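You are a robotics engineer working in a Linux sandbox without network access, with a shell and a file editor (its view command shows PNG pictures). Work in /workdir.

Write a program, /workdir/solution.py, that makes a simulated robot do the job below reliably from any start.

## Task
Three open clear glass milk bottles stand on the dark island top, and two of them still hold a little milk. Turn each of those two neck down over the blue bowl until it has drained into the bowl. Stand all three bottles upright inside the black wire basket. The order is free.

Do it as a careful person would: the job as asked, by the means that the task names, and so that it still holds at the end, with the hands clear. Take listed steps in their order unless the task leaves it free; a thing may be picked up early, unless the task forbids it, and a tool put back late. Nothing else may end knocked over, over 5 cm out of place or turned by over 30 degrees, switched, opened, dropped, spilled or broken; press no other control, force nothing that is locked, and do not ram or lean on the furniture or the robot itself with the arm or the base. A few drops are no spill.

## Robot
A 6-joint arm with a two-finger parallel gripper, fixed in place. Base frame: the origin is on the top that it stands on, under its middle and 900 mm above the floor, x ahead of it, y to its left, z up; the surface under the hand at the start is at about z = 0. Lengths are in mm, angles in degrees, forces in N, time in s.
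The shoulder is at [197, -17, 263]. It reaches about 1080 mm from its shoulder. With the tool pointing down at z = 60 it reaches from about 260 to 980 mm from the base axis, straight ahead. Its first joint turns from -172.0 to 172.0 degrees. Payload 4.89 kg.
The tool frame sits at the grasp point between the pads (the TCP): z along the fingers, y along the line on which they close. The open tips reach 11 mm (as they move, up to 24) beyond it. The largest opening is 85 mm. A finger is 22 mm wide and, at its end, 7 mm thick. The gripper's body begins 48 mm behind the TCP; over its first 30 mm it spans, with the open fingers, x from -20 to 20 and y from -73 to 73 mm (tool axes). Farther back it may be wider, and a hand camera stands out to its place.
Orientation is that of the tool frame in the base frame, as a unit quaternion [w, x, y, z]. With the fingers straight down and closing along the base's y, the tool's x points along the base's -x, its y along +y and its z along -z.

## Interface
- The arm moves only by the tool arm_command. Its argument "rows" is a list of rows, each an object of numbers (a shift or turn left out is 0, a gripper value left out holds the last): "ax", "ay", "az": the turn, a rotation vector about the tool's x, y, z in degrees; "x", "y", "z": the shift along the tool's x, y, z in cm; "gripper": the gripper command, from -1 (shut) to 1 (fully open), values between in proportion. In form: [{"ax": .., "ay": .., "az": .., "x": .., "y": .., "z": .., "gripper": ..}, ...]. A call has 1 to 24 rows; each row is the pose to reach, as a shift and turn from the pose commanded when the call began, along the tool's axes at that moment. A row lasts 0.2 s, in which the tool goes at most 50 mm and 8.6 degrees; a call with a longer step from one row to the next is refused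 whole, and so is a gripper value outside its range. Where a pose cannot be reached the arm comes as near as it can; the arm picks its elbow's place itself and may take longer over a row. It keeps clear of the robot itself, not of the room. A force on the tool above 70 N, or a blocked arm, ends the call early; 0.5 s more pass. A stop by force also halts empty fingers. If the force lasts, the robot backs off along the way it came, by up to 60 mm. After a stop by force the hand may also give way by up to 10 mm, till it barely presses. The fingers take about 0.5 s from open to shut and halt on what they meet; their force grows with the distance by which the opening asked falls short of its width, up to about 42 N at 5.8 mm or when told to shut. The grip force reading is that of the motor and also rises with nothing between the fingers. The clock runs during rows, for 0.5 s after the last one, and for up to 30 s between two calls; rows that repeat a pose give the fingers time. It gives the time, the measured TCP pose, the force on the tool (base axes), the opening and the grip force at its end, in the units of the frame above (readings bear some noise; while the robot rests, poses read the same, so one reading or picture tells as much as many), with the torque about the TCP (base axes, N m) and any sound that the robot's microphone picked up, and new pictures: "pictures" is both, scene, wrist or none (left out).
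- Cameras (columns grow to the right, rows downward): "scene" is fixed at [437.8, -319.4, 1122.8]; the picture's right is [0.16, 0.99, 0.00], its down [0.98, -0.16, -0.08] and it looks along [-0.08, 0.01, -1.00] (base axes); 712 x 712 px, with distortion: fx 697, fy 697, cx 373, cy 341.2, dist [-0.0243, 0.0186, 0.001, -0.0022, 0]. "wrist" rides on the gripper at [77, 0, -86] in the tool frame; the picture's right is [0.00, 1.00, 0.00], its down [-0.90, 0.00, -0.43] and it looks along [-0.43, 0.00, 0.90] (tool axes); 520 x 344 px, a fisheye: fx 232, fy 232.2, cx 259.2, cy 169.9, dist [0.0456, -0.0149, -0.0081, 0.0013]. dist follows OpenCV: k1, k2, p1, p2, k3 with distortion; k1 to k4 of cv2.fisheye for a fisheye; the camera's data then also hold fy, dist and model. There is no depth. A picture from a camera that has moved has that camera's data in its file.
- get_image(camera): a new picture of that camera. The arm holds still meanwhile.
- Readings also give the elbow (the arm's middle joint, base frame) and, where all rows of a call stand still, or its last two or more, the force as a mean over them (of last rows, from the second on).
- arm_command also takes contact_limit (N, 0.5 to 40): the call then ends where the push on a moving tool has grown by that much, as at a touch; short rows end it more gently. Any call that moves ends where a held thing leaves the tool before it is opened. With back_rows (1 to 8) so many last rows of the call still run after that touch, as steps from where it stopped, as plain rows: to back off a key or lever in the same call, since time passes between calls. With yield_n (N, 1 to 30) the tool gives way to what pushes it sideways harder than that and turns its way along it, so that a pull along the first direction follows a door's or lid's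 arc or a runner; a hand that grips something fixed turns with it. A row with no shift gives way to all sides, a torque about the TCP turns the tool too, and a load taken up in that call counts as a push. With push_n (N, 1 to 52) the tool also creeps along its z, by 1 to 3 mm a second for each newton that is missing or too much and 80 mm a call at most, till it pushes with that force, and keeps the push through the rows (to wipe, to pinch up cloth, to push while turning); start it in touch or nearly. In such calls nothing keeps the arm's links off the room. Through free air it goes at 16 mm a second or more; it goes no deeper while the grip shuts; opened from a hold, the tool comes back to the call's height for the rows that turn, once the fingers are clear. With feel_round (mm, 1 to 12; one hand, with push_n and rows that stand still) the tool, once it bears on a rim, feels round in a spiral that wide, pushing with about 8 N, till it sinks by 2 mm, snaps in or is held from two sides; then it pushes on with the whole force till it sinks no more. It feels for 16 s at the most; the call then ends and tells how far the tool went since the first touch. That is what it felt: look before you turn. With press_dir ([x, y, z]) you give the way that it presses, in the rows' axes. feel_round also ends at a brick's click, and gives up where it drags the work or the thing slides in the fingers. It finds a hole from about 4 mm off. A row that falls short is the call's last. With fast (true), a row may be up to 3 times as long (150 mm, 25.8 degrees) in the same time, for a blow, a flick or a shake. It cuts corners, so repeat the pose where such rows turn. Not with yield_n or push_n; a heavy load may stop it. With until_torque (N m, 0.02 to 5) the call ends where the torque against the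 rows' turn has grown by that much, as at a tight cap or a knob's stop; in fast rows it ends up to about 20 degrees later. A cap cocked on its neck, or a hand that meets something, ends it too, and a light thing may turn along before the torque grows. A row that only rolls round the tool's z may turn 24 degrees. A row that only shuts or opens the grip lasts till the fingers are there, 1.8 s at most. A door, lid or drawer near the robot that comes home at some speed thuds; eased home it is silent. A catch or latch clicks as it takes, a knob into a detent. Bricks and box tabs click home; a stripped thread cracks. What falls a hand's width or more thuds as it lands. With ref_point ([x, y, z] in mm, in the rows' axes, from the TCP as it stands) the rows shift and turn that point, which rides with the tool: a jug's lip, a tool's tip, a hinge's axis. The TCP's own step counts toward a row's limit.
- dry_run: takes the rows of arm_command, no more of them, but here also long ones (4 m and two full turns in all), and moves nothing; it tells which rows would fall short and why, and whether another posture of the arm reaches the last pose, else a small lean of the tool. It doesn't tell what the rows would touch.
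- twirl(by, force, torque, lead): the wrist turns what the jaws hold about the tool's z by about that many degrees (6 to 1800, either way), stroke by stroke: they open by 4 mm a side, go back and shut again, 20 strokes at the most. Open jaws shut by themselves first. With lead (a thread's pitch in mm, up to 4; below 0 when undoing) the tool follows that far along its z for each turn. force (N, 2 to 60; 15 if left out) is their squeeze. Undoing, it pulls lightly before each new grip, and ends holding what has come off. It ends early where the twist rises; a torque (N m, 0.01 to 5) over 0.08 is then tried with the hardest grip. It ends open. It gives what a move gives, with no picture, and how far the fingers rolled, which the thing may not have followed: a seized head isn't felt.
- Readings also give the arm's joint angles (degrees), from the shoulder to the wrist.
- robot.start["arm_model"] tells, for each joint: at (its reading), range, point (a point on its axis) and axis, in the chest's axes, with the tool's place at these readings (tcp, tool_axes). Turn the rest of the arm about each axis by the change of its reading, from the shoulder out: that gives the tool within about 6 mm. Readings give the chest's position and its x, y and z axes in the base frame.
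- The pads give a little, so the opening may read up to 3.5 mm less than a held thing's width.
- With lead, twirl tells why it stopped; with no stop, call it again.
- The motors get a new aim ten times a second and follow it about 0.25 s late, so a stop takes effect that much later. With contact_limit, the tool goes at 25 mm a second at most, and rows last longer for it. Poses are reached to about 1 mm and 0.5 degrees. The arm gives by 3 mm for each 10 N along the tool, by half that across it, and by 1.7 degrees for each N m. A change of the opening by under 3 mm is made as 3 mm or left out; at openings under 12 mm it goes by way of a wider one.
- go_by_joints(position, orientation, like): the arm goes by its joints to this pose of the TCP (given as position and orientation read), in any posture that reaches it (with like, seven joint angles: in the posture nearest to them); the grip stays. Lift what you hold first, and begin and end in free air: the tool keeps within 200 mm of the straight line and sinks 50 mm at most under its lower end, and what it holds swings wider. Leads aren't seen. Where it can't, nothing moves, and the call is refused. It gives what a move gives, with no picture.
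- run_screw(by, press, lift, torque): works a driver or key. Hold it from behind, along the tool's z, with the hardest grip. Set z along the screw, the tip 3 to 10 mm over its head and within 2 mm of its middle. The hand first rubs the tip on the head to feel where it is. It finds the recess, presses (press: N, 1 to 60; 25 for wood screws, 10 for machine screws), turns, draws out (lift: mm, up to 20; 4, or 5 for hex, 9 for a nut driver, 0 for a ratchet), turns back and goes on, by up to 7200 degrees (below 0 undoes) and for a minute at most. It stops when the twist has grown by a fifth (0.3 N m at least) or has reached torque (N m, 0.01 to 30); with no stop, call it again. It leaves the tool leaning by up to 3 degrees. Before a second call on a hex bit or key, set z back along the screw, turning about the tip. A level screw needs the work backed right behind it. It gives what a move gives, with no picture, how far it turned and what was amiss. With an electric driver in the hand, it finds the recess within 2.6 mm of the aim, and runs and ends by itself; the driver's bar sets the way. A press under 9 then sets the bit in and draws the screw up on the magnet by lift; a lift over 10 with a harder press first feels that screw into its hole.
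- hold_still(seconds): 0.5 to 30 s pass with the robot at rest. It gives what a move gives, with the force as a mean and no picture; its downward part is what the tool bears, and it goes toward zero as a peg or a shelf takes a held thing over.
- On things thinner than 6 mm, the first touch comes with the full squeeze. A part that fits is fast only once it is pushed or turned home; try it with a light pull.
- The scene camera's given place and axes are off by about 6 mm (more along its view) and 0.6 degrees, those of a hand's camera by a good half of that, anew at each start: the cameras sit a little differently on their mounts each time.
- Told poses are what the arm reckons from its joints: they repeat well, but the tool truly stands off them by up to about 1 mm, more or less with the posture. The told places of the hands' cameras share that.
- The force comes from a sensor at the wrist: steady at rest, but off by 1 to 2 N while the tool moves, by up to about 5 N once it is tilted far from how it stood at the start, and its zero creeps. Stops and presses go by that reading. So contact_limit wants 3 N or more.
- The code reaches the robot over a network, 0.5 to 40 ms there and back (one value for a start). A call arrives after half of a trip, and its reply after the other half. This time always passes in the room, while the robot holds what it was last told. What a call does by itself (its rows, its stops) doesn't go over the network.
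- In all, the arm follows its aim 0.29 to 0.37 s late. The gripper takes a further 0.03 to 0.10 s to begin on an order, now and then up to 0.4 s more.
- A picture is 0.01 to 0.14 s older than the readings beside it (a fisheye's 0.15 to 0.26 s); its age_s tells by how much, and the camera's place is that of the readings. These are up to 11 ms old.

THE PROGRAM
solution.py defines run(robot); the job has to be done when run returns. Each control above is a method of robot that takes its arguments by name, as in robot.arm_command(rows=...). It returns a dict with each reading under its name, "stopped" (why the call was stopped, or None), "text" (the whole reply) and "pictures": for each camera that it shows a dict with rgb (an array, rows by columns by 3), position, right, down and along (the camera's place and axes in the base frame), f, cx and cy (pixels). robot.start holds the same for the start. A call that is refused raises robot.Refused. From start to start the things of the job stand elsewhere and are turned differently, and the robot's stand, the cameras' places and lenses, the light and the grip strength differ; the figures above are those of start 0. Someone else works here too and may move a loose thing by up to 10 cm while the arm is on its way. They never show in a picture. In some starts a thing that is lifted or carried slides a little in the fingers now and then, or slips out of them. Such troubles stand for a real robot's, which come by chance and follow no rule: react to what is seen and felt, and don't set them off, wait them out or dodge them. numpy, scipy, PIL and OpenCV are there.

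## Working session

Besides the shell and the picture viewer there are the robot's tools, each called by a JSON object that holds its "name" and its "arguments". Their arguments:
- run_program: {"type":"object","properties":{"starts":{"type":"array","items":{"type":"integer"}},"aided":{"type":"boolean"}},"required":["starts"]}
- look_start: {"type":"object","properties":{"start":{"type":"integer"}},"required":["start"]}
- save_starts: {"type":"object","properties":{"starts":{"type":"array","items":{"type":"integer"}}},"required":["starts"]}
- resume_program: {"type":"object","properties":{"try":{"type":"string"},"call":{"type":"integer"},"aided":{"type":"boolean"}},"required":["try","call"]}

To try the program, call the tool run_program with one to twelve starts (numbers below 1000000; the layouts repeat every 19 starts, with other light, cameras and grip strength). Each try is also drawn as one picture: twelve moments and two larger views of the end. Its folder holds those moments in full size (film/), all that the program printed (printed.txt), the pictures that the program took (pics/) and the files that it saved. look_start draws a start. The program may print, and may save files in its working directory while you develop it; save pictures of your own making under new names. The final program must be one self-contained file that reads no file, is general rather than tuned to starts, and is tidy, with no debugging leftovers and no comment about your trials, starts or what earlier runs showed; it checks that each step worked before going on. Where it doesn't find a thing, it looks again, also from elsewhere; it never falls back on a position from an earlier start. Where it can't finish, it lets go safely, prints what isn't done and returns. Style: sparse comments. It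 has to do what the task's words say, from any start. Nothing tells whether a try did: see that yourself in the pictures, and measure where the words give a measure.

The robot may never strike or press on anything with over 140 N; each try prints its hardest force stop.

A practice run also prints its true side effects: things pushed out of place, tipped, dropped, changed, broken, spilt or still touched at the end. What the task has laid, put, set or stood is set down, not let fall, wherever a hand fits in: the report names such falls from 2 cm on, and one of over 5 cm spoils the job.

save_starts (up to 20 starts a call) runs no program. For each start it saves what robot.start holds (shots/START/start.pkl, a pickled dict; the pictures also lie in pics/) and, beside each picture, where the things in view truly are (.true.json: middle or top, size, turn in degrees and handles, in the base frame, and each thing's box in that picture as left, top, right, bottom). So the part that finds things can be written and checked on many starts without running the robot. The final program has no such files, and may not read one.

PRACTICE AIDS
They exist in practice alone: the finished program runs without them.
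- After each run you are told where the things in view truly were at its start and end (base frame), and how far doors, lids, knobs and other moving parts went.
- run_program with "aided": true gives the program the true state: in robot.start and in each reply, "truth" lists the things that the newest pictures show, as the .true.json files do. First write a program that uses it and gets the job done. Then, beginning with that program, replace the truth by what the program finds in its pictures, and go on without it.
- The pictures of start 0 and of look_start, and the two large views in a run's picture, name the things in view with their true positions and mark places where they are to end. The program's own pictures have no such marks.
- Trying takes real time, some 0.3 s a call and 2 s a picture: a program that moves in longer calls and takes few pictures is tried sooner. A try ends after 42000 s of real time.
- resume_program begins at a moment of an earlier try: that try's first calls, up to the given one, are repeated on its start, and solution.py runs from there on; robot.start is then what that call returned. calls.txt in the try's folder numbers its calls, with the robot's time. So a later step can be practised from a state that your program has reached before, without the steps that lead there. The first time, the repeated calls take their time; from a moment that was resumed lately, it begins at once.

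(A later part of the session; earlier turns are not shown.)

```bash
cd /workdir/dev; cat p1_kin.py p2_vision.py
```

```text
"""Drain two glass milk bottles into the blue bowl and stand all three in the wire basket.

Glass and black wire hardly show on the dark granite, so each wrist picture is
laid over the scene camera's picture of the top: the granite cancels, and the
outlines of what stands on it remain. A bottle is poured by its body, where its
weight can't twist it, then set down and taken to the basket by its neck.
Lengths are in mm and angles in degrees, in the base frame.
"""
import copy
import itertools
from types import SimpleNamespace

import cv2
import numpy as np
from scipy.interpolate import PchipInterpolator
from scipy.ndimage import distance_transform_edt, map_coordinates
from scipy.optimize import least_squares
from scipy.spatial.transform import Rotation, Slerp

# Things
BOTTLE_Z, BOTTLE_R = np.array([(0, 34), (25, 34.5), (60, 36.2), (110, 37), (160, 21.8), (190, 21.8)], float).T
PROFILE = PchipInterpolator((2, 8, 25, 60, 105, 120, 140, 160, 190), (33.4, 33.8, 35, 37.2, 37.4, 34.9, 29.3, 22.3, 21.8))
BOTTLE_H = 190.0
BOWL_R, BOWL_H = 72.0, 59.0
BASKET_RINGS = np.linspace((114, 81.3, 2), (170, 122, 73), 5)  # half axes and height, from floor to rim
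BASKET_FLOOR = 5.0

# Robot
AXIS = np.array([60.0, 0.0, 263.0])
UPPER, FORE, SIDE, WRIST, TOOL = 425.0, 392.0, 134.0, 100.0, 242.1
Q_MIN = np.array([-96, -50, 16, -58, 11, -171])
Q_MAX = np.array([118, 100, 152, 262, 166, 171])
TOOL_DOWN = np.diag([-1.0, 1.0, -1.0])
TOOL_LEVEL = np.array([[0, 0, 1], [0, -1, 0], [1, 0, 0]], float)
CAMERA_AT = np.array([77.0, 0.0, -86.0])
STAND = np.array([(60, 0, z, 85) for z in (120, 180, 240)] + [(-94, -156, z, 40) for z in range(120, 1100, 50)], float)

# Handling
HOVER_Z, TRAVEL_Z, LIFT = 235.0, 340.0, 232.0
CLUTTER_H, TALLEST = 125.0, 280.0
SLOTS = np.array([(-60, -20), (60, -20), (0, 39)], float)


class Trouble(Exception):
    """A step did not go as planned."""


class Slipped(Trouble):
    """The fingers have lost their bottle."""


# ---------------------------------------------------------------- kinematics

def rot(axis, degrees):
    a = np.radians(np.asarray(degrees, float))
    i, j = (axis + 1) % 3, (axis + 2) % 3
    R = np.zeros(a.shape + (3, 3))
    R[..., axis, axis] = 1
    R[..., i, i] = R[..., j, j] = np.cos(a)
    R[..., j, i] = np.sin(a)
    R[..., i, j] = -np.sin(a)
    return R


def unit(degrees):
    a = np.radians(degrees)
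    return np.stack([np.cos(a), np.sin(a)], -1)


def bearing(xy):
    return np.degrees(np.arctan2(xy[1] - AXIS[1], xy[0] - AXIS[0]))


def tool_axes(heading, pitch, roll=0.0):
    """Fingers toward heading, pitch below level; at roll 0 the camera is on top."""
    return rot(2, heading) @ rot(1, pitch) @ TOOL_LEVEL @ rot(2, roll)


def arm_points(q):
    """Shoulder, elbow, first wrist joint and wrist centre, and the arm's sideways axis."""
    turn = rot(2, q[..., 0])
    out, side, up = turn[..., 0], turn[..., 1], turn[..., 2]
    a, b = np.radians(q[..., 1:2]), np.radians(q[..., 1:2] + q[..., 2:3])
    c = b - np.radians(q[..., 3:4])
    elbow = AXIS + UPPER * (np.sin(a) * out + np.cos(a) * up)
    wrist = elbow + FORE * (np.sin(b) * out + np.cos(b) * up)
    centre = wrist + SIDE * side + WRIST * (np.cos(c) * out - np.sin(c) * up)
    return AXIS + 0 * side, elbow, wrist, centre, side


def forward(q):
    R = (rot(2, q[..., 0]) @ rot(1, q[..., 1] + q[..., 2] - q[..., 3])
         @ rot(0, 90 - q[..., 4]) @ TOOL_DOWN @ rot(2, q[..., 5]))
    return arm_points(q)[3] + TOOL * R[..., 2], R


def inverse(p, R):
    """Joint angles in the elbow-up posture; NaN where out of reach."""
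    c = p - TOOL * R[..., 2] - AXIS
    r = np.hypot(c[..., 0], c[..., 1])
    with np.errstate(invalid="ignore"):
        q1 = np.arctan2(c[..., 1], c[..., 0]) - np.arcsin(SIDE / r)
        M = rot(2, -np.degrees(q1)) @ R @ TOOL_DOWN
        lean = np.arctan2(M[..., 0, 2], M[..., 2, 2])
        u = np.sqrt(r * r - SIDE ** 2) - WRIST * np.cos(lean)
        v = c[..., 2] + WRIST * np.sin(lean)
        q3 = np.arccos((u * u + v * v - UPPER ** 2 - FORE ** 2) / (2 * UPPER * FORE))
        q2 = np.arctan2(u, v) - np.arctan2(FORE * np.sin(q3), UPPER + FORE * np.cos(q3))
        q5 = np.arccos(np.clip(-M[..., 1, 2], -1, 1))
    q6 = -np.arctan2(M[..., 1, 0], M[..., 1, 1])
    return np.degrees(np.stack([q1, q2, q3, q2 + q3 - lean, q5, q6], -1))


def in_range(q):
    return ((q > Q_MIN) & (q < Q_MAX)).all(-1)


def arm_balls(q):
    """Balls (x, y, z, radius) around the arm's links, shoulder first."""
    shoulder, elbow, wrist, centre, side = arm_points(q)
    bend = wrist + SIDE * side
    links = [(shoulder, shoulder + 165 * side, 66, 4),
             (shoulder + 138 * side, elbow + 138 * side, 56, 10),
             (elbow + 165 * side, elbow - 15 * side, 66, 5),
             (elbow + 7 * side, wrist + 7 * side, 46, 11),
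             (wrist - 12 * side, bend, 50, 5),
             (bend - 0.15 * (centre - bend), centre + 0.12 * (centre - bend), 50, 4)]
    return np.stack([np.concatenate([a + (b - a) * t, np.full(a.shape[:-1] + (1,), r)], -1)
                     for a, b, r, n in links for t in np.linspace(0, 1, n)], -2)


def hand_balls(opening):
    """Balls around the hand, in the tool frame: five for the wrist, two for the camera, then the rest."""
    half = opening / 2
    balls = [(0, 0, z, 41) for z in (-115, -145, -175, -205)]
    balls += [(0, 0, -242, 52), (80, 0, -96, 22), (55, 0, -108, 16), (-40, 0, -90, 20), (-40, 0, -110, 20)]
    for s in (-1, 1):
        balls += [(0, s * (half + 6), z, 12) for z in (10, -5, -20)]
        balls += [(0, s * (half + 15), -35, 16), (0, s * (38 + half / 2), -60, 18),
                  (0, s * 55, -82, 20), (0, s * 20, -72, 25)]
    return np.array(balls, float)


OPEN_HAND = hand_balls(85)


class Grip:
    """A hold on an upright bottle: height, slope of the fingers, how short of the middle, width, room to slide."""

    def __init__(self, z, pitch, short, width, play):
        self.z, self.pitch, self.short, self.width, self.play = z, pitch, short, width, play
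        self.ahead, _, self.up = tool_axes(0, pitch)
        z, r = np.array([(22, 41), (50, 39), (80, 39), (108, 39), (135, 32), (158, 25), (178, 25)], float).T
        self.balls = np.vstack([hand_balls(width), np.c_[self.on_axis(z), r]])

    def at(self, xy, z, heading):
        return np.r_[xy - self.short * unit(heading), z, heading, self.pitch, 0]

    def peek(self, xy, z, heading):
        """A pose near the way down from which the camera sees the bottle a little from the side."""
        camera = CAMERA_AT @ self.ahead - self.short
        return self.at(xy + (np.copysign(95, camera) - camera) * unit(heading), z, heading)

    def on_axis(self, z):
        """Points of the held bottle's axis, in the tool frame."""
        return self.short * self.ahead + np.multiply.outer(z - self.z, self.up)


NECK, BODY = Grip(186, 75, 2, 43, 28), Grip(87, 26, 4, 71, 45)


def placed(balls, p, R):
    centres = p[..., None, :] + balls[:, :3] @ np.swapaxes(R, -1, -2)
    return np.concatenate([centres, np.broadcast_to(balls[:, 3:], centres.shape[:-1] + (1,))], -1)


# -------------------------------------------------------------------- cameras

RES, FULL = 1.5, 10000  # the maps' cell size, and the whole number that stands for 1 in them
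AREA = (0, 1080, -960, 720)


def blur(image, sigma):
    return cv2.GaussianBlur(image, (0, 0), sigma)


def disc(radius):
    return cv2.getStructuringElement(cv2.MORPH_ELLIPSE, (2 * radius + 1,) * 2)


def grid(x0, x1, y0, y1, step):
    return np.stack(np.meshgrid(np.arange(x0, x1, step), np.arange(y0, y1, step), indexing="ij"), -1).astype(float)


def square(xy, reach, step):
    return grid(xy[0] - reach, xy[0] + reach + step / 2, xy[1] - reach, xy[1] + reach + step / 2, step)


def piecewise(function, xy):
    """Apply a function to many places, a few thousand at a time to spare memory."""
    flat = xy.reshape(-1, 2)
    return np.concatenate([function(flat[i:i + 4000]) for i in range(0, len(flat), 4000)]).reshape(xy.shape[:-1])


def lookup(image, rows, columns):
    """Bilinear lookup at arrays of any shape; zero outside."""
    shape, n = rows.shape, rows.size
    maps = [np.resize(a.astype(np.float32), (n // 1024 + 1, 1024)) for a in (columns, rows)]
    found = cv2.remap(image, *maps, cv2.INTER_LINEAR)
    return found.reshape((-1,) + image.shape[2:])[:n].reshape(shape + image.shape[2:])


class View:
    """A picture, its camera's pose and the pixels that the robot does not hide."""

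    OPEN = np.array([(78, 198), (78, 260), (95, 305), (0, 310), (0, 350), (260, 350), (260, 270), (160, 250), (115, 198)])
    NARROW = np.array([(43, 194), (49, 245), (46, 320), (0, 320), (0, 350), (260, 350), (260, 290), (95, 240), (66, 194)])

    def __init__(self, picture, q, grip=None):
        self.lens = {k: picture[k] for k in ("f", "fy", "cx", "cy", "dist", "model")}
        axes = np.stack([picture["right"], picture["down"], picture["along"]], 1)
        self.told = np.array(picture["position"], float), Rotation.from_matrix(axes).as_matrix()
        self.C, self.R = self.told
        self.rgb = picture["rgb"].astype(np.float32)
        h, w = self.rgb.shape[:2]
        mask = np.zeros((h, w), np.uint8)
        mask[3:-3, 3:-3] = 1
        if picture["model"] == "fisheye":
            v, u = np.mgrid[:h, :w]
            mask[np.hypot(u - picture["cx"], v - picture["cy"]) > 250] = 0
            finger = self.OPEN + (self.NARROW - self.OPEN) * ((85 - grip.width) / 42 if grip else 0)
            for s in (-1, 1):
                cv2.fillPoly(mask, [(finger * [s, 1] + [w // 2, 0]).astype(np.int32)], 0)
        else:
            hand = grip.balls if grip else OPEN_HAND
            for ball in np.vstack([arm_balls(q), placed(hand, *forward(q))]):
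                depth = (ball[:3] - self.C) @ self.R[:, 2]
                u, v = self.project(ball[:3])
                if depth > ball[3] and max(abs(u), abs(v)) < 1e4:
                    cv2.circle(mask, (int(u), int(v)), int(1.1 * picture["f"] * (ball[3] + 16) / depth), 0, -1)
        self.mask = mask.astype(np.float32)
        bright = self.rgb.max(-1)[mask > 0]
        self.level = np.median(bright[bright < np.percentile(bright, 10) + 100])

    def correct(self, x):
        """Shift (mm) and turn (degrees) the told pose along the camera's own axes."""
        C, R = self.told
        self.C, self.R = C + R @ x[:3], R @ Rotation.from_rotvec(x[3:], degrees=True).as_matrix()

    def project(self, points):
        x, y, z = np.moveaxis(np.float32(points - self.C) @ np.float32(self.R), -1, 0)
        k = [float(k) for k in self.lens["dist"]]
        if self.lens["model"] == "fisheye":
            r = np.hypot(x, y) + 1e-9
            t = np.arctan2(r, z)
            s = t * np.polyval(np.float32([k[3], k[2], k[1], k[0], 1]), t * t) / r
            u, v = x * s, y * s
        else:
            x, y = x / z, y / z
            r2 = x * x + y * y
            s = np.polyval(np.float32([k[4], k[1], k[0], 1]), r2)
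            u = x * s + 2 * k[2] * x * y + k[3] * (r2 + 2 * x * x)
            v = y * s + k[2] * (r2 + 2 * y * y) + 2 * k[3] * x * y
        return self.lens["f"] * u + self.lens["cx"], self.lens["fy"] * v + self.lens["cy"]

    def colours(self, xy, z=0.0):
        """Colours at a 2D array of level points, and where they are valid."""
        u, v = np.float32(self.project(np.dstack([xy, np.zeros_like(xy[..., 0]) + z])))
        steep = np.linalg.norm(xy - self.C[:2], axis=-1) < 1.75 * (self.C[2] - z)
        valid = (cv2.remap(self.mask, u, v, cv2.INTER_LINEAR) > 0.99) & steep
        return cv2.remap(self.rgb, u, v, cv2.INTER_CUBIC, borderMode=cv2.BORDER_REPLICATE).clip(0), valid

    def rays(self, xy):
        return (np.c_[xy, np.zeros(len(xy))] - self.C) @ self.R

    def ground(self, rays):
        d = rays @ self.R.T
        return self.C[:2] - d[:, :2] * self.C[2] / d[:, 2:]

    def behind(self, xy, z):
        """The point of the top that lies behind a point at height z."""
        return self.C[:2] + (xy - self.C[:2]) * (self.C[2] / (self.C[2] - z))

    def at(self, image, xy):
        return lookup(image, (xy[..., 0] - self.origin[0]) / RES, (xy[..., 1] - self.origin[1]) / RES) / np.float32(FULL)

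    def compare(self, scene):
        """Subtract the scene camera's picture of the top and map the edges, wires and bare spots that remain."""
        xy = square(self.C, 560, 16)
        shared = np.vstack([xy[self.colours(xy)[1] & scene.colours(xy)[1]], self.C[:2]])
        self.origin, end = shared.min(0) - 24, shared.max(0) + 24
        xy = np.float32(grid(self.origin[0], end[0], self.origin[1], end[1], RES))
        seen, valid = self.colours(xy)
        known, known_valid = scene.colours(xy)
        valid = cv2.erode((valid & known_valid).astype(np.uint8), disc(3)) > 0
        dark = valid & (known.max(-1) < 150) & (seen.max(-1) < 170)
        self.edges, self.wires = np.zeros((2,) + seen.shape, np.int16)
        self.bare = np.zeros(valid.shape, np.int16)
        if dark.sum() < 2000:
            return
        seen = blur(seen, 0.7)
        self.level = np.median(seen[dark].max(-1))
        expected = imitate(seen, known, np.float32(((xy - self.C[:2]) ** 2).sum(-1, keepdims=True) / self.C[2] ** 2), dark)
        rest = seen - expected

        gx, gy = cv2.Sobel(rest, -1, 0, 1), cv2.Sobel(rest, -1, 1, 0)
        xx, yy, xy = (gx * gx).sum(-1), (gy * gy).sum(-1), (gx * gy).sum(-1)
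        total = xx + yy + 8 * np.percentile((xx + yy)[dark], 40)
        self.edges[valid] = FULL * (np.stack([xx - yy, 2 * xy, total], -1) / total[..., None])[valid]

        red = blur(rest[..., 0], 0.8)
        xx, yy, xy = cv2.Sobel(red, -1, 0, 2), cv2.Sobel(red, -1, 2, 0), cv2.Sobel(red, -1, 1, 1)
        size = np.hypot(xx - yy, 2 * xy)
        black = blur(seen.max(-1), 1.5) < 1.3 * self.level
        weight = (xx + yy > 0) * black / (size + 3 * np.percentile(size[dark], 40))
        self.wires[valid] = FULL * np.stack([(xx - yy) * weight, 2 * xy * weight, np.ones_like(weight)], -1)[valid]

        a, b = (blur(image[..., 1], 0.8) - blur(image[..., 1], 3) for image in (expected, seen))
        aa, bb, ab = (blur(product, 3.5) for product in (a * a, b * b, a * b))
        alike = ab > 0.72 * np.sqrt(aa * bb + 1e-6) + 0.02 * np.median(aa[dark])
        near = blur(np.abs(rest).max(-1) / (blur(expected.max(-1), 3) + self.level), 1.5) < 0.2
        self.bare[cv2.erode((valid & alike & near).astype(np.uint8), disc(2)) > 0] = FULL


def imitate(seen, known, far, where):
    """The known picture with the colours and the sharpness of the seen one."""
    fine, middle, coarse = (blur(known, s) for s in (0.9, 1.8, 3.2))
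    detail = np.stack([(fine - middle)[..., 1], (middle - coarse)[..., 1], middle[..., 1]], -1)
    terms = np.concatenate([middle, np.ones_like(far), far, detail[..., :2], far * detail], -1)
    some = np.flatnonzero(where)[::7]
    a, b = terms.reshape(where.size, -1)[some], seen.reshape(-1, 3)[some]
    use = np.ones(len(a), bool)
    for _ in range(5):
        fit = np.linalg.lstsq(a[use], b[use], rcond=None)[0]
        miss = np.abs(b - a @ fit).max(-1)
        use = miss < 1.5 * np.median(miss)
    return terms @ np.float32(fit)


def speckles(view, xy):
    rgb, valid = view.colours(xy)
    grey = rgb @ np.float32([0.5, 0.4, 0.1])
    return blur(grey, 1.0) - blur(grey, 3.5), valid


def match_granite(scene, view, reach, half=16):
    """Rays of both cameras to the same patches of granite."""
    step = 2.0
    xy = square(view.C, 560, step)
    (a, a_valid), (b, b_valid) = speckles(scene, xy), speckles(view, xy)
    whole = cv2.erode((a_valid & b_valid).astype(np.uint8), np.ones((2 * half + 1,) * 2))
    n = int(reach / step)
    pairs = []
    for i, j in itertools.product(range(half + n, len(a) - half - n - 1, 18), repeat=2):
        patch = b[i - half:i + half + 1, j - half:j + half + 1]
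        if not whole[i, j] or patch.std() > 12:
            continue
        around = a[i - half - n:i + half + n + 1, j - half - n:j + half + n + 1]
        c = cv2.matchTemplate(around, patch, cv2.TM_CCOEFF_NORMED)
        _, top, _, (v, u) = cv2.minMaxLoc(c)
        if top < 0.65 or min(u, v) == 0 or max(u, v) == 2 * n:
            continue
        below, above = np.array([c[u - 1, v], c[u, v - 1]]), np.array([c[u + 1, v], c[u, v + 1]])
        bend = 2 * top - below - above
        if bend.min() > 0.06:
            pairs.append((xy[i, j] + step * (np.array([u, v]) - n + (above - below) / (2 * bend)), xy[i, j]))
    pairs = np.array(pairs).reshape(-1, 2, 2)
    return scene.rays(pairs[:, 0]), view.rays(pairs[:, 1])


SCENE_SLACK = np.array([8, 8, 12, 0.8, 0.8, 0.8])
MOUNT_SLACK = np.array([4, 4, 4, 0.5, 0.5, 0.5])
POSE_SLACK = np.array([0.6, 0.6, 0.6, 0.08, 0.08, 0.08])


def calibrate(scene, views):
    """Correct both cameras so that all views agree on the granite; returns the wrist mount's error."""
    slack = np.r_[SCENE_SLACK, MOUNT_SLACK, np.tile(POSE_SLACK, len(views))]
    x = np.zeros(len(slack))

    def misfit(x, matches):
        scene.correct(x[:6])
        for view, own in zip(views, x[12:].reshape(-1, 6)):
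            view.correct(x[6:12] + own)
        gaps = [(scene.ground(a) - view.ground(b)).ravel() for view, (a, b) in zip(views, matches)]
        return np.concatenate(gaps + [x / slack])

    for reach in (44, 8):
        matches = [match_granite(scene, view, reach) for view in views]
        x = least_squares(misfit, x, args=(matches,), loss="soft_l1", x_scale=slack, max_nfev=20).x
        misfit(x, matches)
    return x[6:12]


def register(scene, view, mount):
    """Bring one more wrist view into line with the calibrated scene camera."""
    view.correct(mount)
    a, b = match_granite(scene, view, 12)

    def misfit(x):
        view.correct(mount + x)
        return np.r_[(scene.ground(a) - view.ground(b)).ravel(), x / (2 * POSE_SLACK)]

    misfit(least_squares(misfit, np.zeros(6), loss="soft_l1", x_scale=POSE_SLACK, max_nfev=15).x)


def merge(scene, newer):
    """Take over what a newer scene picture shows."""
    both = (scene.mask * newer.mask > 0) & (scene.rgb.max(-1) < 150)
    gain = np.median(scene.rgb[both] + 5, 0) / np.median(newer.rgb[both] + 5, 0) if both.sum() > 1000 else 1
    share = np.where(scene.mask > 0, blur(cv2.erode(newer.mask, disc(10)), 4) * newer.mask, newer.mask)[..., None]
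    scene.rgb = ((1 - share) * scene.rgb + share * gain * newer.rgb).astype(np.float32)
    scene.mask = np.maximum(scene.mask, newer.mask)


def forget(scene, xy):
    """Drop the part of the scene picture where a bottle has stood."""
    foot = np.c_[xy + 46 * unit(np.arange(0, 360, 20)), np.full(18, 8)]
    cv2.fillPoly(scene.mask, [np.int32(np.stack(scene.project(foot), 1))], 0)
```

```bash
cd /workdir/dev; cat p3_find.py
```

```text
# -------------------------------------------------------------------- finding

def points(c):
    return np.stack([c.real, c.imag], -1)


def across(field, normal):
    """How well a field of doubled directions agrees with the normals."""
    doubled = normal * normal
    return field[..., 0] * doubled.real + field[..., 1] * doubled.imag


def climb(score, start, steps):
    """Best point on ever finer grids; steps holds (reach, step) pairs."""
    for reach, step in steps:
        axes = [a + np.arange(-r, r + s / 2, s) for a, r, s in np.broadcast(start, reach, step)]
        tried = np.stack(np.meshgrid(*axes), -1).reshape(-1, len(axes))
        values = score(tried)
        start = tried[values.argmax()]
    return start, values.max()


def summits(values, xy, count, apart):
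    values = values.copy()
    for _ in range(count):
        top = xy[np.unravel_index(values.argmax(), values.shape)]
        values[np.linalg.norm((xy - top)[..., :2], axis=-1) < apart] = -np.inf
        yield top


def bottle_outline(C, xy, lift):
    """A bottle's outline as cast on the top from C: points, normals, scale and weights."""
    p = (xy[:, :1] - C[0] + 1j * (xy[:, 1:] - C[1])).astype(np.complex64)
    away = p / (np.abs(p) + 1e-3)
    z = np.repeat(np.arange(24, 186, 8), 2)
    r, above = (np.interp(z + dz, BOTTLE_Z, BOTTLE_R) for dz in (0, 1))
    cos = np.clip(-np.float32(r + (above - r) * (C[2] - lift - z)) / (np.abs(p) + 1e-3), -1, 1)
    sin = np.sqrt(1 - cos * cos)
    weight = np.minimum(1, sin * np.abs(p) / np.float32(0.7 * (C[2] - lift - z))) * (np.abs(cos) < 0.95)
    mouth = np.exp(1j * np.radians(np.arange(0, 360, 22.5))).astype(np.complex64)
    normal = away * np.hstack([cos + 1j * sin * np.resize(np.float32([1, -1]), len(z)), mouth + 0 * p])
    scale = np.float32(C[2] / (C[2] - lift - np.r_[z, np.full(len(mouth), BOTTLE_H - 2)]))
    cast = (p + np.float32(np.r_[r, 20.7 - 0.9 * mouth.real]) * normal) * scale + complex(*C[:2])
    return cast, normal, scale, np.pad(weight, ((0, 0), (0, len(mouth))), constant_values=1)


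def bottle_score(views, xy, lift=0.0):
    """Edges on a bottle's outline, less the edges just outside it."""
    total, count = np.zeros((2,) + xy.shape[:-1])
    for view in views:
        near = np.linalg.norm(xy - view.C[:2], axis=-1) < 560
        if near.any():
            cast, normal, scale, weight = bottle_outline(view.C, xy[near], lift)
            on, off = (view.at(view.edges, points(cast + gap * scale * normal)) for gap in (0, 4.5))
            weight *= on[..., 2] * off[..., 2]
            off[:, -16:] = 0
            total[near] += (across(on - off, normal) * weight).sum(-1)
            count[near] += weight.sum(-1)
    return total / (count + 100)


def patch(views, xy, z, reach):
    """The colours that the views show around a point, as a multiple of the brightness of the granite nearby."""
    seen = [np.zeros((1, 3))]
    for view in views:
        (rgb, valid), (top, top_valid) = view.colours(square(xy, reach, reach / 3), z), view.colours(square(xy, 130, 6))
        if top_valid.any():
            seen.append(rgb[valid] / (np.percentile(top[top_valid].max(-1), 30) + 1))
    return np.concatenate(seen)


def holds_milk(views, xy):
    return np.percentile(patch(views, xy, 9, 16).min(-1), 35) > 1.7


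def opacity(views, xy):
    return max(np.percentile(patch(views, xy, 90, 14).max(-1), 25) - 1.6, 0)


class Bottle:
    def __init__(self, xy, milk, score):
        self.xy, self.milk, self.score = xy, bool(milk), score
        self.handled = self.sought = False
        self.pours = self.regrips = 0


def find_bottles(views, xy, count):
    """Likely bottles on a grid of places, best first; no more than two of them hold milk."""
    soft = [SimpleNamespace(C=view.C, at=view.at, edges=blur(view.edges, 1)) for view in views]
    coarse = piecewise(lambda c: bottle_score(soft, c), xy)
    fits = [climb(lambda c: bottle_score(views, c), start, [(4.5, 1.5), (1, 0.5)])
            for start in summits(coarse, xy, count, 28)]
    fits = [(score + 0.15 * round_score(views, xy[None], MILK, 3)[0][0] - 0.1 * opacity(views, xy), xy) for xy, score in fits]
    found = []
    for score, xy in sorted(fits, key=lambda fit: -fit[0]):
        milk = holds_milk(views, xy)
        if all(np.linalg.norm(xy - other.xy) > 70 for other in found) and milk + sum(other.milk for other in found) <= 2:
            found.append(Bottle(xy, milk, score))
    return found


def bluer(a, b):
    a, b = (np.clip(((c[..., 2] - c[..., 0]) / (c[..., 2] + c[..., 0] + 20) - 0.04) / 0.14, 0, 1) for c in (a, b))
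    return a - b


def whiter(a, b):
    return np.clip(np.log2((a.min(-1) + 10) / (b.min(-1) + 10)), -1, 1)


BOWL, MILK = (bluer, BOWL_R - 2, BOWL_H - 1), (whiter, 35, 16)


def round_score(views, xy, kind, width):
    """A round thing's colour just inside its edge and none just outside, and how much of the edge is in view."""
    contrast, radius, z = kind
    ring = unit(np.arange(0, 360, 7.5))
    total = count = 0
    for view in views:
        (a, a_valid), (b, b_valid) = (view.colours(xy[:, None] + (radius + d) * ring, z) for d in (-width, width))
        total, count = total + (contrast(a, b) * (a_valid & b_valid)).sum(-1), count + (a_valid & b_valid).sum(-1)
    return total / (count + 12), count / len(ring)


def find_round(views, xy, kind):
    start = next(summits(piecewise(lambda c: round_score(views, c, kind, 9)[0], xy), xy, 1, 0))
    xy, _ = climb(lambda c: round_score(views, c, kind, 3)[0], start, [(12, 2), (2, 0.5)])
    return xy, round_score(views, xy[None], kind, 6)[0][0]


def moved_to(views, xy, kind, least):
    """Where a round thing is now, if it has plainly left xy."""
    (before,), (seen,) = round_score(views, xy[None], kind, 6)
    now, score = find_round(views, square(xy, 120, 8), kind)
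    return now if seen > 0.25 and score > max(least, 1.5 * before) else xy


def silhouette(C, xy):
    """Evenly spaced points on the outline of a bottle's body as cast on the top from C, and their normals."""
    z = np.arange(2, 126, 0.5)
    p = xy[:, :1] - C[0] + 1j * (xy[:, 1:] - C[1])
    r, scale = PROFILE(z), C[2] / (C[2] - z)
    turn = np.arccos(np.clip(-(r + PROFILE(z, 1) * (C[2] - z)) / (np.abs(p) + 1e-3), -1, 1))
    tangent = np.sin(turn) > 1e-6
    steps = np.abs(np.diff((np.abs(p) + r * np.exp(1j * turn)) * scale)) * (tangent[:, 1:] | tangent[:, :-1])
    length = np.cumsum(np.pad(steps, ((0, 0), (1, 0))) + 1e-6, 1)
    row = np.arange(len(xy))[:, None]
    r, turn, scale = (np.interp(row + np.arange(0.005, 1, 0.01), (row + length / length[:, -1:]).ravel(), a.ravel())
                      for a in np.broadcast_arrays(r, turn, scale))
    normal = np.exp(1j * (np.angle(p) + turn * np.resize([1, -1], 100)))
    return (p + r * normal) * scale + complex(*C[:2]), normal


def close_score(view, xy):
    """Edges on a bottle's outline and none just outside it, in one view from nearly above."""
    cast, normal = silhouette(view.C, xy)
    on, off = (view.at(view.edges, points(cast + gap * normal)) for gap in (0, 4))
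    weight = on[..., 2] * off[..., 2]
    contrast = across(on, normal) + np.hypot(on[..., 0], on[..., 1]) - 2 * np.hypot(off[..., 0], off[..., 1])
    return (contrast * weight).sum(-1) / (weight.sum(-1) + 10)


def bottle_near(view, xy):
    """The best place for a bottle near xy in one close view, its score, and whether milk shows there."""
    steps = [(36, 1.5), (1, 0.5)]
    found, score = climb(lambda c: round_score([view], c, MILK, 2)[0], xy, steps)
    if score > 0.5:
        return found, score, True
    return *climb(lambda c: close_score(view, c), xy, steps), False


def mouth_score(view, centres):
    """A light ring where a bottle's mouth would be."""
    ring = unit(np.arange(0, 360, 4))
    rgb, valid = zip(*(view.colours(centres[:, None, :2] + r * ring, centres[:, 2:]) for r in (18.7, 20.5, 22.3)))
    inside, on, outside = np.log(np.array(rgb)[..., 2] + 10)
    valid = np.all(valid, 0)
    return (np.clip((2 * on - inside - outside) / 0.3, -1, 1) * valid).sum(-1) / (valid.sum(-1) + 10)


def slide(views, grip, foot):
    """How far a held bottle has slid down from foot; the views' darkest values show it without its background."""
    view = copy.copy(views[-1])
    view.rgb = np.min([view.rgb for view in views], 0)

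    def score(c):
        if grip is BODY:
            return round_score([view], c[:, :2], (whiter, 35, c[:, 2:] + 14), 1.2)[0]
        return mouth_score(view, c + (0, 0, BOTTLE_H - 1)) - (c - foot) ** 2 @ (0.008, 0.008, 0.0001)

    span = (12, 12, 26) if grip is BODY else (3.5, 3.5, 16)
    return foot[2] - climb(score, foot - (0, 0, span[2] - 4), [(span, np.divide(span, (6, 6, 13))), (1, 0.5)])[0][2]


def ring_points(pose, ring, count=90):
    """Points on and beside one of the basket's rings, for poses (x, y, yaw), and their signed normals."""
    t = np.linspace(0, 2 * np.pi, count, endpoint=False)
    a, b, _ = ring
    turn = np.exp(1j * np.radians(pose[..., 2:]))
    normal = b * np.cos(t) + 1j * a * np.sin(t)
    normal = turn * normal / np.abs(normal)
    on = turn * (a * np.cos(t) + 1j * b * np.sin(t))
    beside = on + 6 * np.resize([1, -1], count) * normal
    return pose[..., None, :2] + points(np.concatenate([on, beside], -1)), np.concatenate([normal, 1j * normal], -1)


def basket_score(views, pose, sectors=1):
    """Dark lines along the basket's rings and none between them, in each of some sectors."""
    total = count = 0
    for ring in BASKET_RINGS:
        xy, normal = ring_points(pose, ring)
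        for view in views:
            found = view.at(view.wires, view.behind(xy, ring[2]))
            total, count = total + across(found, normal), count + found[..., 2]
    total, count = (a.reshape(pose.shape[:-1] + (2, sectors, -1)).sum((-3, -1)) for a in (total, count))
    return 2 * total / (count + 200 / sectors)


def basket_fits(views, xy, count):
    """The likeliest poses of the basket on a 3 mm grid of places, with their scores."""
    yaws = np.arange(0, 180, 4)
    match = np.zeros(xy.shape[:2] + yaws.shape, np.float32)
    for ring in BASKET_RINGS:
        field = sum(view.at(blur(view.wires, 0.8), view.behind(xy, ring[2])) for view in views)
        field = field[..., :2] / (field[..., 2:] + 1)
        for i, yaw in enumerate(yaws):
            on, normal = ring_points(np.array([0, 0, yaw]), ring, 720)
            kernel = np.zeros((123, 123, 2), np.float32)
            np.add.at(kernel, tuple(np.round(on / 3).astype(int).T + 61), points(normal * normal))
            for k in (0, 1):
                match[..., i] += cv2.filter2D(field[..., k], -1, kernel[..., k], borderType=cv2.BORDER_CONSTANT)
    poses = np.dstack([xy, yaws[match.argmax(-1)]])
    return [climb(lambda c: basket_score(views, c), pose, [(3, 1.5), (1, 0.5)])
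            for pose in summits(match.max(-1), poses, count, 12)]


def find_basket(views):
    """The pose whose rings show best all the way round, and how well."""
    return max(((pose, np.sort(basket_score(views, pose, 18))[:12].mean())
                for pose, _ in basket_fits(views, grid(*AREA, 3), 14)), key=lambda fit: fit[1])


def check_basket(views, pose):
    here = climb(lambda c: basket_score(views, c), pose, [(3, 1.5)])[1]
    elsewhere = max(score for now, score in basket_fits(views, square(pose, 310, 3), 5) if np.linalg.norm((now - pose)[:2]) > 8)
    if here < 0.04 or elsewhere > 1.3 * here:
        raise Trouble("the basket is not where it was")
```

```bash
cd /workdir/dev; cat p4_arm.py p5_plan.py
```

```text
# --------------------------------------------------------------------- motion

def pose(c):
    """TCP position and axes for (x, y, z, heading, pitch, roll)."""
    c = np.asarray(c, float)
    return c[..., :3], tool_axes(c[..., 3], c[..., 4], c[..., 5])


def between(stops, count=40):
    stops = np.asarray(stops, float)
    return np.concatenate([np.linspace(a, b, count, endpoint=False) for a, b in zip(stops, stops[1:])] + [stops[-1:]])


class Arm:
    def __init__(self, robot):
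        self.robot, self.opening = robot, 1.0
        self.read(robot.start)
        self.aim = self.p, self.R

    def read(self, reply):
        self.reply = reply
        self.p = np.array(reply["position"], float)
        self.R = Rotation.from_quat(np.roll(reply["orientation"], -1)).as_matrix()
        self.q = np.delete(np.array(reply["joint angles"], float), 2)
        self.width = reply["gripper_width"]

    def send(self, ps, Rs, **options):
        p0, R0 = self.aim
        shifts, turns = (ps - p0) @ R0 / 10, Rotation.from_matrix(R0.T @ Rs).as_rotvec(degrees=True)
        rows = [dict(zip(("x", "y", "z", "ax", "ay", "az", "gripper"), map(float, (*s, *t, self.opening))))
                for s, t in zip(shifts, turns)]
        try:
            self.read(self.robot.arm_command(rows=rows, **options))
        except self.robot.Refused as refusal:
            return f"refused: {refusal}"
        stopped = self.reply["stopped"] or ("out of reach" if "out of reach" in self.reply["text"] else None)
        self.aim = (self.p, self.R) if stopped else (ps[-1], Rs[-1])
        return stopped

    def follow(self, ps, Rs, step=42, turn=7, **options):
        """Run along a dense path at up to step (mm) and turn (degrees) a row; returns why it stopped, if it did."""
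        ps, Rs = np.concatenate([self.aim[0][None], ps]), np.concatenate([self.aim[1][None], Rs])
        turns = Rotation.from_matrix(Rs)
        joints = np.nan_to_num(np.abs(np.diff(inverse(ps, Rs), axis=0))).max(1)
        rows = np.max([np.linalg.norm(np.diff(ps, axis=0), axis=1) / step, np.minimum(joints, 40) / 9,
                       np.degrees((turns[:-1].inv() * turns[1:]).magnitude()) / turn], 0)
        rows = np.r_[0, np.cumsum(rows + 1e-6)]
        ease = np.minimum(np.arange(np.ceil(rows[-1]) + 2) + 1, 3)
        ease = np.cumsum(np.minimum(ease, ease[::-1]))
        at = np.minimum(ease / ease[-1] * rows[-1], rows[-1])
        ps, Rs = np.stack([np.interp(at, rows, a) for a in ps.T], 1), Slerp(rows, turns)(at).as_matrix()
        for part in np.array_split(np.arange(len(at)), -(-len(at) // 24)):
            stopped = self.send(ps[part], Rs[part], **options)
            if stopped:
                return stopped

    def stay(self, rows=1, **options):
        self.send(np.tile(self.aim[0], (rows, 1)), np.tile(self.aim[1], (rows, 1, 1)), **options)
        self.aim = self.p, self.R

    def set_opening(self, width):
        self.opening = float(np.clip(width / 42.5 - 1, -1, 1))
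        self.stay()


# ------------------------------------------------------------------- planning

def beyond(sideways, above):
    """Distance from an upright solid, given the distances from its side and its top."""
    return np.where((sideways > 0) & (above > 0), np.hypot(sideways, above), np.maximum(sideways, above))


class Room:
    """Where the things stand, and the space that the pictures show to be free."""

    CELL = 8

    def __init__(self, scene, views, bottles, bowl, basket):
        self.bottles, self.bowl, self.basket = bottles, bowl, basket
        xy, levels = grid(*AREA, self.CELL), np.arange(self.CELL / 2, 400, self.CELL)
        free = np.stack([sum(view.at(view.bare, eye.behind(xy, z)) for view in views for eye in (view, scene))
                         for z in levels[levels < TALLEST + 20]], -1) > 0.9
        low = np.count_nonzero(levels < CLUTTER_H)
        sure = np.where(free[..., :low], 0, levels[:low] + self.CELL / 2).max(-1)
        maybe = sure + (sure >= CLUTTER_H) * self.CELL * np.cumprod(~free[..., low:], -1).sum(-1)
        off = np.min([np.linalg.norm(xy - bowl, axis=-1) - BOWL_R, self.off_basket(xy)]
                     + [np.linalg.norm(xy - bottle.xy, axis=-1) - 40 for bottle in bottles], 0)

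        def clutter(height):
            height = np.float32(height * (off > 12))
            return np.where(off < 45, cv2.morphologyEx(height, cv2.MORPH_OPEN, disc(2)), height)

        self.sure, self.maybe = (
            np.float32(np.minimum(self.CELL * (distance_transform_edt(levels > clutter(height)[..., None]) - 0.5), levels))
            for height in (sure, maybe))
        dark = blur(scene.colours(xy)[0].max(-1), 1) < 1.6 * scene.level
        self.granite = self.CELL * distance_transform_edt((clutter(sure) < 20) & (dark | (off < 20)))

    def in_basket_frame(self, xy):
        return (xy - self.basket[:2]) @ rot(2, self.basket[2])[:2, :2]

    def off_basket(self, xy):
        return (np.linalg.norm(self.in_basket_frame(xy) / (195, 125), axis=-1) - 1) * 125

    def in_basket(self, xy):
        return self.off_basket(xy) < -40

    def waiting(self):
        return [bottle for bottle in self.bottles if bottle.milk or not self.in_basket(bottle.xy)]

    def move_basket(self, now):
        """Take a new pose for the basket; the bottles in it go along."""
        now = np.r_[now[:2], self.basket[2] + (now[2] - self.basket[2] + 90) % 180 - 90]
        for bottle in self.bottles:
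            if self.in_basket(bottle.xy):
                bottle.xy = now[:2] + rot(2, now[2])[:2, :2] @ self.in_basket_frame(bottle.xy)
        self.basket = now

    def others(self, bottle):
        return [other.xy for other in self.bottles if other is not bottle]

    def distance(self, field, balls):
        cells = (balls[..., :3] - (AREA[0], AREA[2], self.CELL / 2)) / self.CELL
        found = map_coordinates(field, np.moveaxis(cells, -1, 0), order=1, mode="nearest")
        return found + np.maximum(balls[..., 2] - 400, 0) - balls[..., 3]

    def gap(self, balls, others):
        """The least distance of the balls from anything, with bottles standing at others."""
        xy, z = balls[..., :2], balls[..., 2]
        gaps = [beyond(np.linalg.norm(xy - self.bowl, axis=-1) - BOWL_R, z - BOWL_H), beyond(self.off_basket(xy), z - 106)]
        for other in others:
            gaps.append(beyond(np.linalg.norm(xy - other, axis=-1) - np.interp(z - 8, BOTTLE_Z, BOTTLE_R), z - BOTTLE_H - 3))
        return np.minimum(np.min(gaps, 0) - balls[..., 3], self.distance(self.sure, balls)).min(-1)


def apart(a, b):
    return (np.linalg.norm(a[:, :, None, :3] - b[:, None, :, :3], axis=-1) - a[:, :, None, 3] - b[:, None, :, 3]).min()


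def heading_of(R):
    return np.degrees(np.arctan2(R[..., 1, 2], R[..., 0, 2]))


def path_cost(path, hand, room=None, others=()):
    """How bad a dense path of poses is; infinite where the arm can't follow it freely."""
    q = inverse(*path)
    if not in_range(q).all() or np.abs(np.diff(q, axis=0)).max(initial=0) > 40:
        return np.inf
    # Beyond this heading a level hand would have to swing through the forearm.
    if room and (((heading_of(path[1]) - q[:, 0]) % 360 > 250) & (path[1][:, 2, 2] > -0.7)).any():
        return np.inf
    arm, hand = arm_balls(q), placed(hand, *path)
    outer = np.concatenate([arm[:, 19:], hand], 1)
    own = min(apart(hand, arm[:, :19]), apart(hand[:, 7:], arm[:, 19:35]), apart(hand[:, 5:7], arm[:, 19:35]) + 16,
              apart(outer, STAND[None]), apart(arm[:, 6:19], STAND[None, 3:]), apart(arm[:, 30:], arm[:, :12]))
    if room:
        gap, unseen = room.gap(outer, others).min(), np.maximum(10 - room.distance(room.maybe, outer), 0).sum(-1).max()
    else:
        gap, unseen = (outer[..., 2] - outer[..., 3]).min() - TALLEST, 0
    strain = np.maximum(20 - np.minimum(q - Q_MIN, Q_MAX - q), 0).max(0).sum() + 2 * max(35 - own, 0)
    return 2 * max(25 - gap, 0) + 0.08 * unseen + 0.5 * strain if gap > 4 and own > 23 else np.inf


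def best_of(options):
    return min(options, key=lambda option: option[0], default=(np.inf, None))


def cheapest(options, what):
    cost, choice = best_of(options)
    if not np.isfinite(cost):
        raise Trouble(f"there is no free way {what}")
    return choice


def reach(room, grip, xy, others):
    """The cost and the best heading for taking or leaving a bottle at xy from above."""
    def way(heading):
        return pose([grip.peek(xy, z, heading) for z in (TRAVEL_Z, HOVER_Z)]
                    + [grip.at(xy, z, heading) for z in np.linspace(grip.z, grip.z + LIFT, 9)])

    return best_of((path_cost(way(heading), OPEN_HAND, room, others) + 0.03 * abs(turn - 150), heading)
                   for turn in range(16, 348, 8) for heading in [bearing(xy) + turn])


def free_spot(room, grip, near, others):
    """A place on bare granite where both grips fit, and the heading for leaving a bottle there."""
    xy = np.vstack([near, square(near, 400, 16).reshape(-1, 2)])
    clear = np.minimum(lookup(np.float32(room.granite), *((xy - AREA[::2]) / room.CELL).T),
                       room.gap(np.c_[xy, np.full(len(xy), 58), np.zeros(len(xy))][:, None], others))
    merit = np.where(clear > 48, -np.linalg.norm(xy - near, axis=1), -np.inf)
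    options = []
    for spot in summits(merit, xy, 24, 50):
        fits = {kind: reach(room, kind, spot, others) for kind in (NECK, BODY)}
        options.append((fits[NECK][0] + fits[BODY][0] + 0.03 * np.linalg.norm(spot - near), (spot, fits[grip][1])))
        if options[-1][0] < 20:
            break
    return cheapest(options, "to set the bottle down")


def next_slot(room, others):
    """The place in the basket to fill next and the heading for it, so that the rest can still be filled."""
    inside = [xy for xy in others if room.in_basket(xy)]
    floor = ring_points(room.basket, BASKET_RINGS[0])[0][:90]

    def spare(xy, around):
        wall = np.linalg.norm(xy[:, None] - floor, axis=-1).min(1) - 35
        return np.min([wall] + [np.linalg.norm(xy - other, axis=1) - 77 for other in around], 0)

    options = []
    for side in (1, -1):
        slots = list(room.basket[:2] + SLOTS * side @ rot(2, room.basket[2])[:2, :2].T)
        for xy in inside:
            slots.pop(np.linalg.norm(slots - xy, axis=1).argmin())
        *later, farthest = sorted(slots, key=lambda xy: np.linalg.norm(xy - AXIS[:2]))
        xy, room_left = climb(lambda c: spare(c, inside + later), farthest, [(10, 1)])
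        cost, heading = reach(room, NECK, xy, others)
        cost += sum(min(reach(room, NECK, slot, others + [xy])[0], 300) for slot in later)
        if room_left > -3:
            options.append((cost - 10 * room_left, (xy, heading)))
    return cheapest(options, "into the basket")


TILTS = np.arange(0, 146, 5.0)
BRINK, MIDFLOW, DRAINED = np.searchsorted(TILTS, (80, 95, 115))


def pours(room, others):
    """Costs and paths for rolling the held bottle neck down with its mouth low over the bowl."""
    hand, heights = BODY.balls, np.arange(92, 360, 4.0)
    options = []
    for turn, side, slope in itertools.product(range(20, 280, 10), (1, -1), (12, 22, 31)):
        pitch = np.interp(TILTS, (0, 60, 115, 145), (BODY.pitch, slope, slope, 6))
        (c0, s0), (c1, s1) = unit(BODY.pitch), unit(pitch).T
        roll = side * np.degrees(np.arccos(np.clip((unit(TILTS)[:, 0] - s0 * s1) / (c0 * c1), -1, 1)))
        c = np.stack(np.broadcast_arrays(0, 0, 0, bearing(room.bowl) + turn, pitch, roll), 1)
        R = pose(c)[1]
        c[:, :2] = room.bowl - 10 * (R @ BODY.up)[MIDFLOW, :2] - (R @ BODY.on_axis(BOTTLE_H))[:, :2]
        if not in_range(inverse(c[:DRAINED, :3] + (0, 0, 160), R[:DRAINED])).all():
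            continue
        gaps = room.gap(placed(hand, c[:, None, :3] + heights[:, None] * (0, 0, 1), R[:, None]), others)
        z = np.where(gaps > 11, heights[0], heights + 4).max(1) + np.interp(TILTS, (0, 65), (25, 0))
        z[:MIDFLOW + 1] = np.maximum.accumulate(z[MIDFLOW::-1])[::-1]
        z[MIDFLOW:] = np.maximum.accumulate(z[MIDFLOW:])
        for short, rise in itertools.product((0, 2, 4), (0, 50)):
            path = (c + np.outer(z + np.interp(TILTS, (115, 140), (0, rise)), np.eye(6)[2]))[:len(c) - short]
            top = np.r_[path[0, :2], max(BODY.z + LIFT, path[0, 2]), path[0, 3:]]
            cost = path_cost(pose(np.vstack([between([top, path[0]], 3), path])), hand, room, others)
            options.append((cost + 2 * z[BRINK + 1:DRAINED - 1].mean() + 0.15 * path[-1, 2] + 12 * short, (top, path)))
    return options


def next_bottle(room):
    """The bottle to take next and the grip for it; one that can't be taken by its body is first moved by its neck."""
    options = [(reach(room, NECK, bottle.xy, room.others(bottle))[0], (bottle, NECK))
               for bottle in room.waiting() if not bottle.milk]
    if not np.isfinite(best_of(options)[0]):
        for bottle in (bottle for bottle in room.bottles if bottle.milk):
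            cost = reach(room, BODY, bottle.xy, room.others(bottle))[0]
            grip = BODY if cost < 45 or (bottle.handled and np.isfinite(cost)) else NECK
            options.append((min(cost, 45) + best_of(pours(room, room.others(bottle)))[0], (bottle, grip)))
    return cheapest(options, "to a bottle")


def carry_paths(start, end):
    """Ways round the base that keep the bottle upright."""
    pitch = end[4]
    length = TOOL * np.cos(np.radians(pitch))

    def folded(c):
        swing = inverse(*pose(c))[0]
        return np.r_[swing, (c[:2] - AXIS[:2] - length * unit(c[3])) @ unit(swing), (c[3] - swing) % 360, c[2]]

    a, b = folded(start), folded(end)
    for stops in [[a, b]] + [[a, np.r_[a[0], out, a[2:]], np.r_[b[0], out, b[2:]], b] for out in (560, 640, 480, 700)]:
        swing, out, turn, z = between(stops, 60).T
        xy = AXIS[:2] + out[:, None] * unit(swing) + SIDE * unit(swing + 90) + length * unit(swing + turn)
        yield pose(np.c_[xy, z, swing + turn, pitch + 0 * z, 0 * z])


def travel_paths(start, end):
    """Ways of the empty hand between two sets of joint angles, the plainest first."""
    swing, past_post = ([np.r_[q[0] - aside, 15, 75, 85, 90, q[5]] for q in (start, end)] for aside in (0, 30))
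    for stops in ([start, end], [start, np.mean(swing, 0), end], [start, *swing, end], [start, *past_post, end]):
        p, R = forward(between(stops))
        for arch in (0, 50, 110):
            yield p + np.outer(np.sin(np.linspace(0, np.pi, len(p))), (0, 0, arch)), R


def camera_pose(xy, z, heading, pitch):
    return np.r_[np.r_[xy, z] - tool_axes(heading, pitch) @ CAMERA_AT, heading, pitch, 0]


def look_poses(xy, wanted):
    """Poses that show a thing at xy from about the wanted headings."""
    poses = [camera_pose(xy - 170 * unit(heading), 435, heading, 45) for heading in range(0, 360, 10)]
    costs = np.array([path_cost(pose([c]), OPEN_HAND) for c in poses])
    chosen = []
    for heading in wanted:
        turned = np.abs((np.arange(0, 360, 10) - heading + 180) % 360 - 180)
        i = np.argmin(costs + turned)
        if np.isfinite(costs[i]):
            chosen.append(poses[i])
            costs[np.arange(i - 4, i + 5) % 36] = np.inf
    return chosen
```

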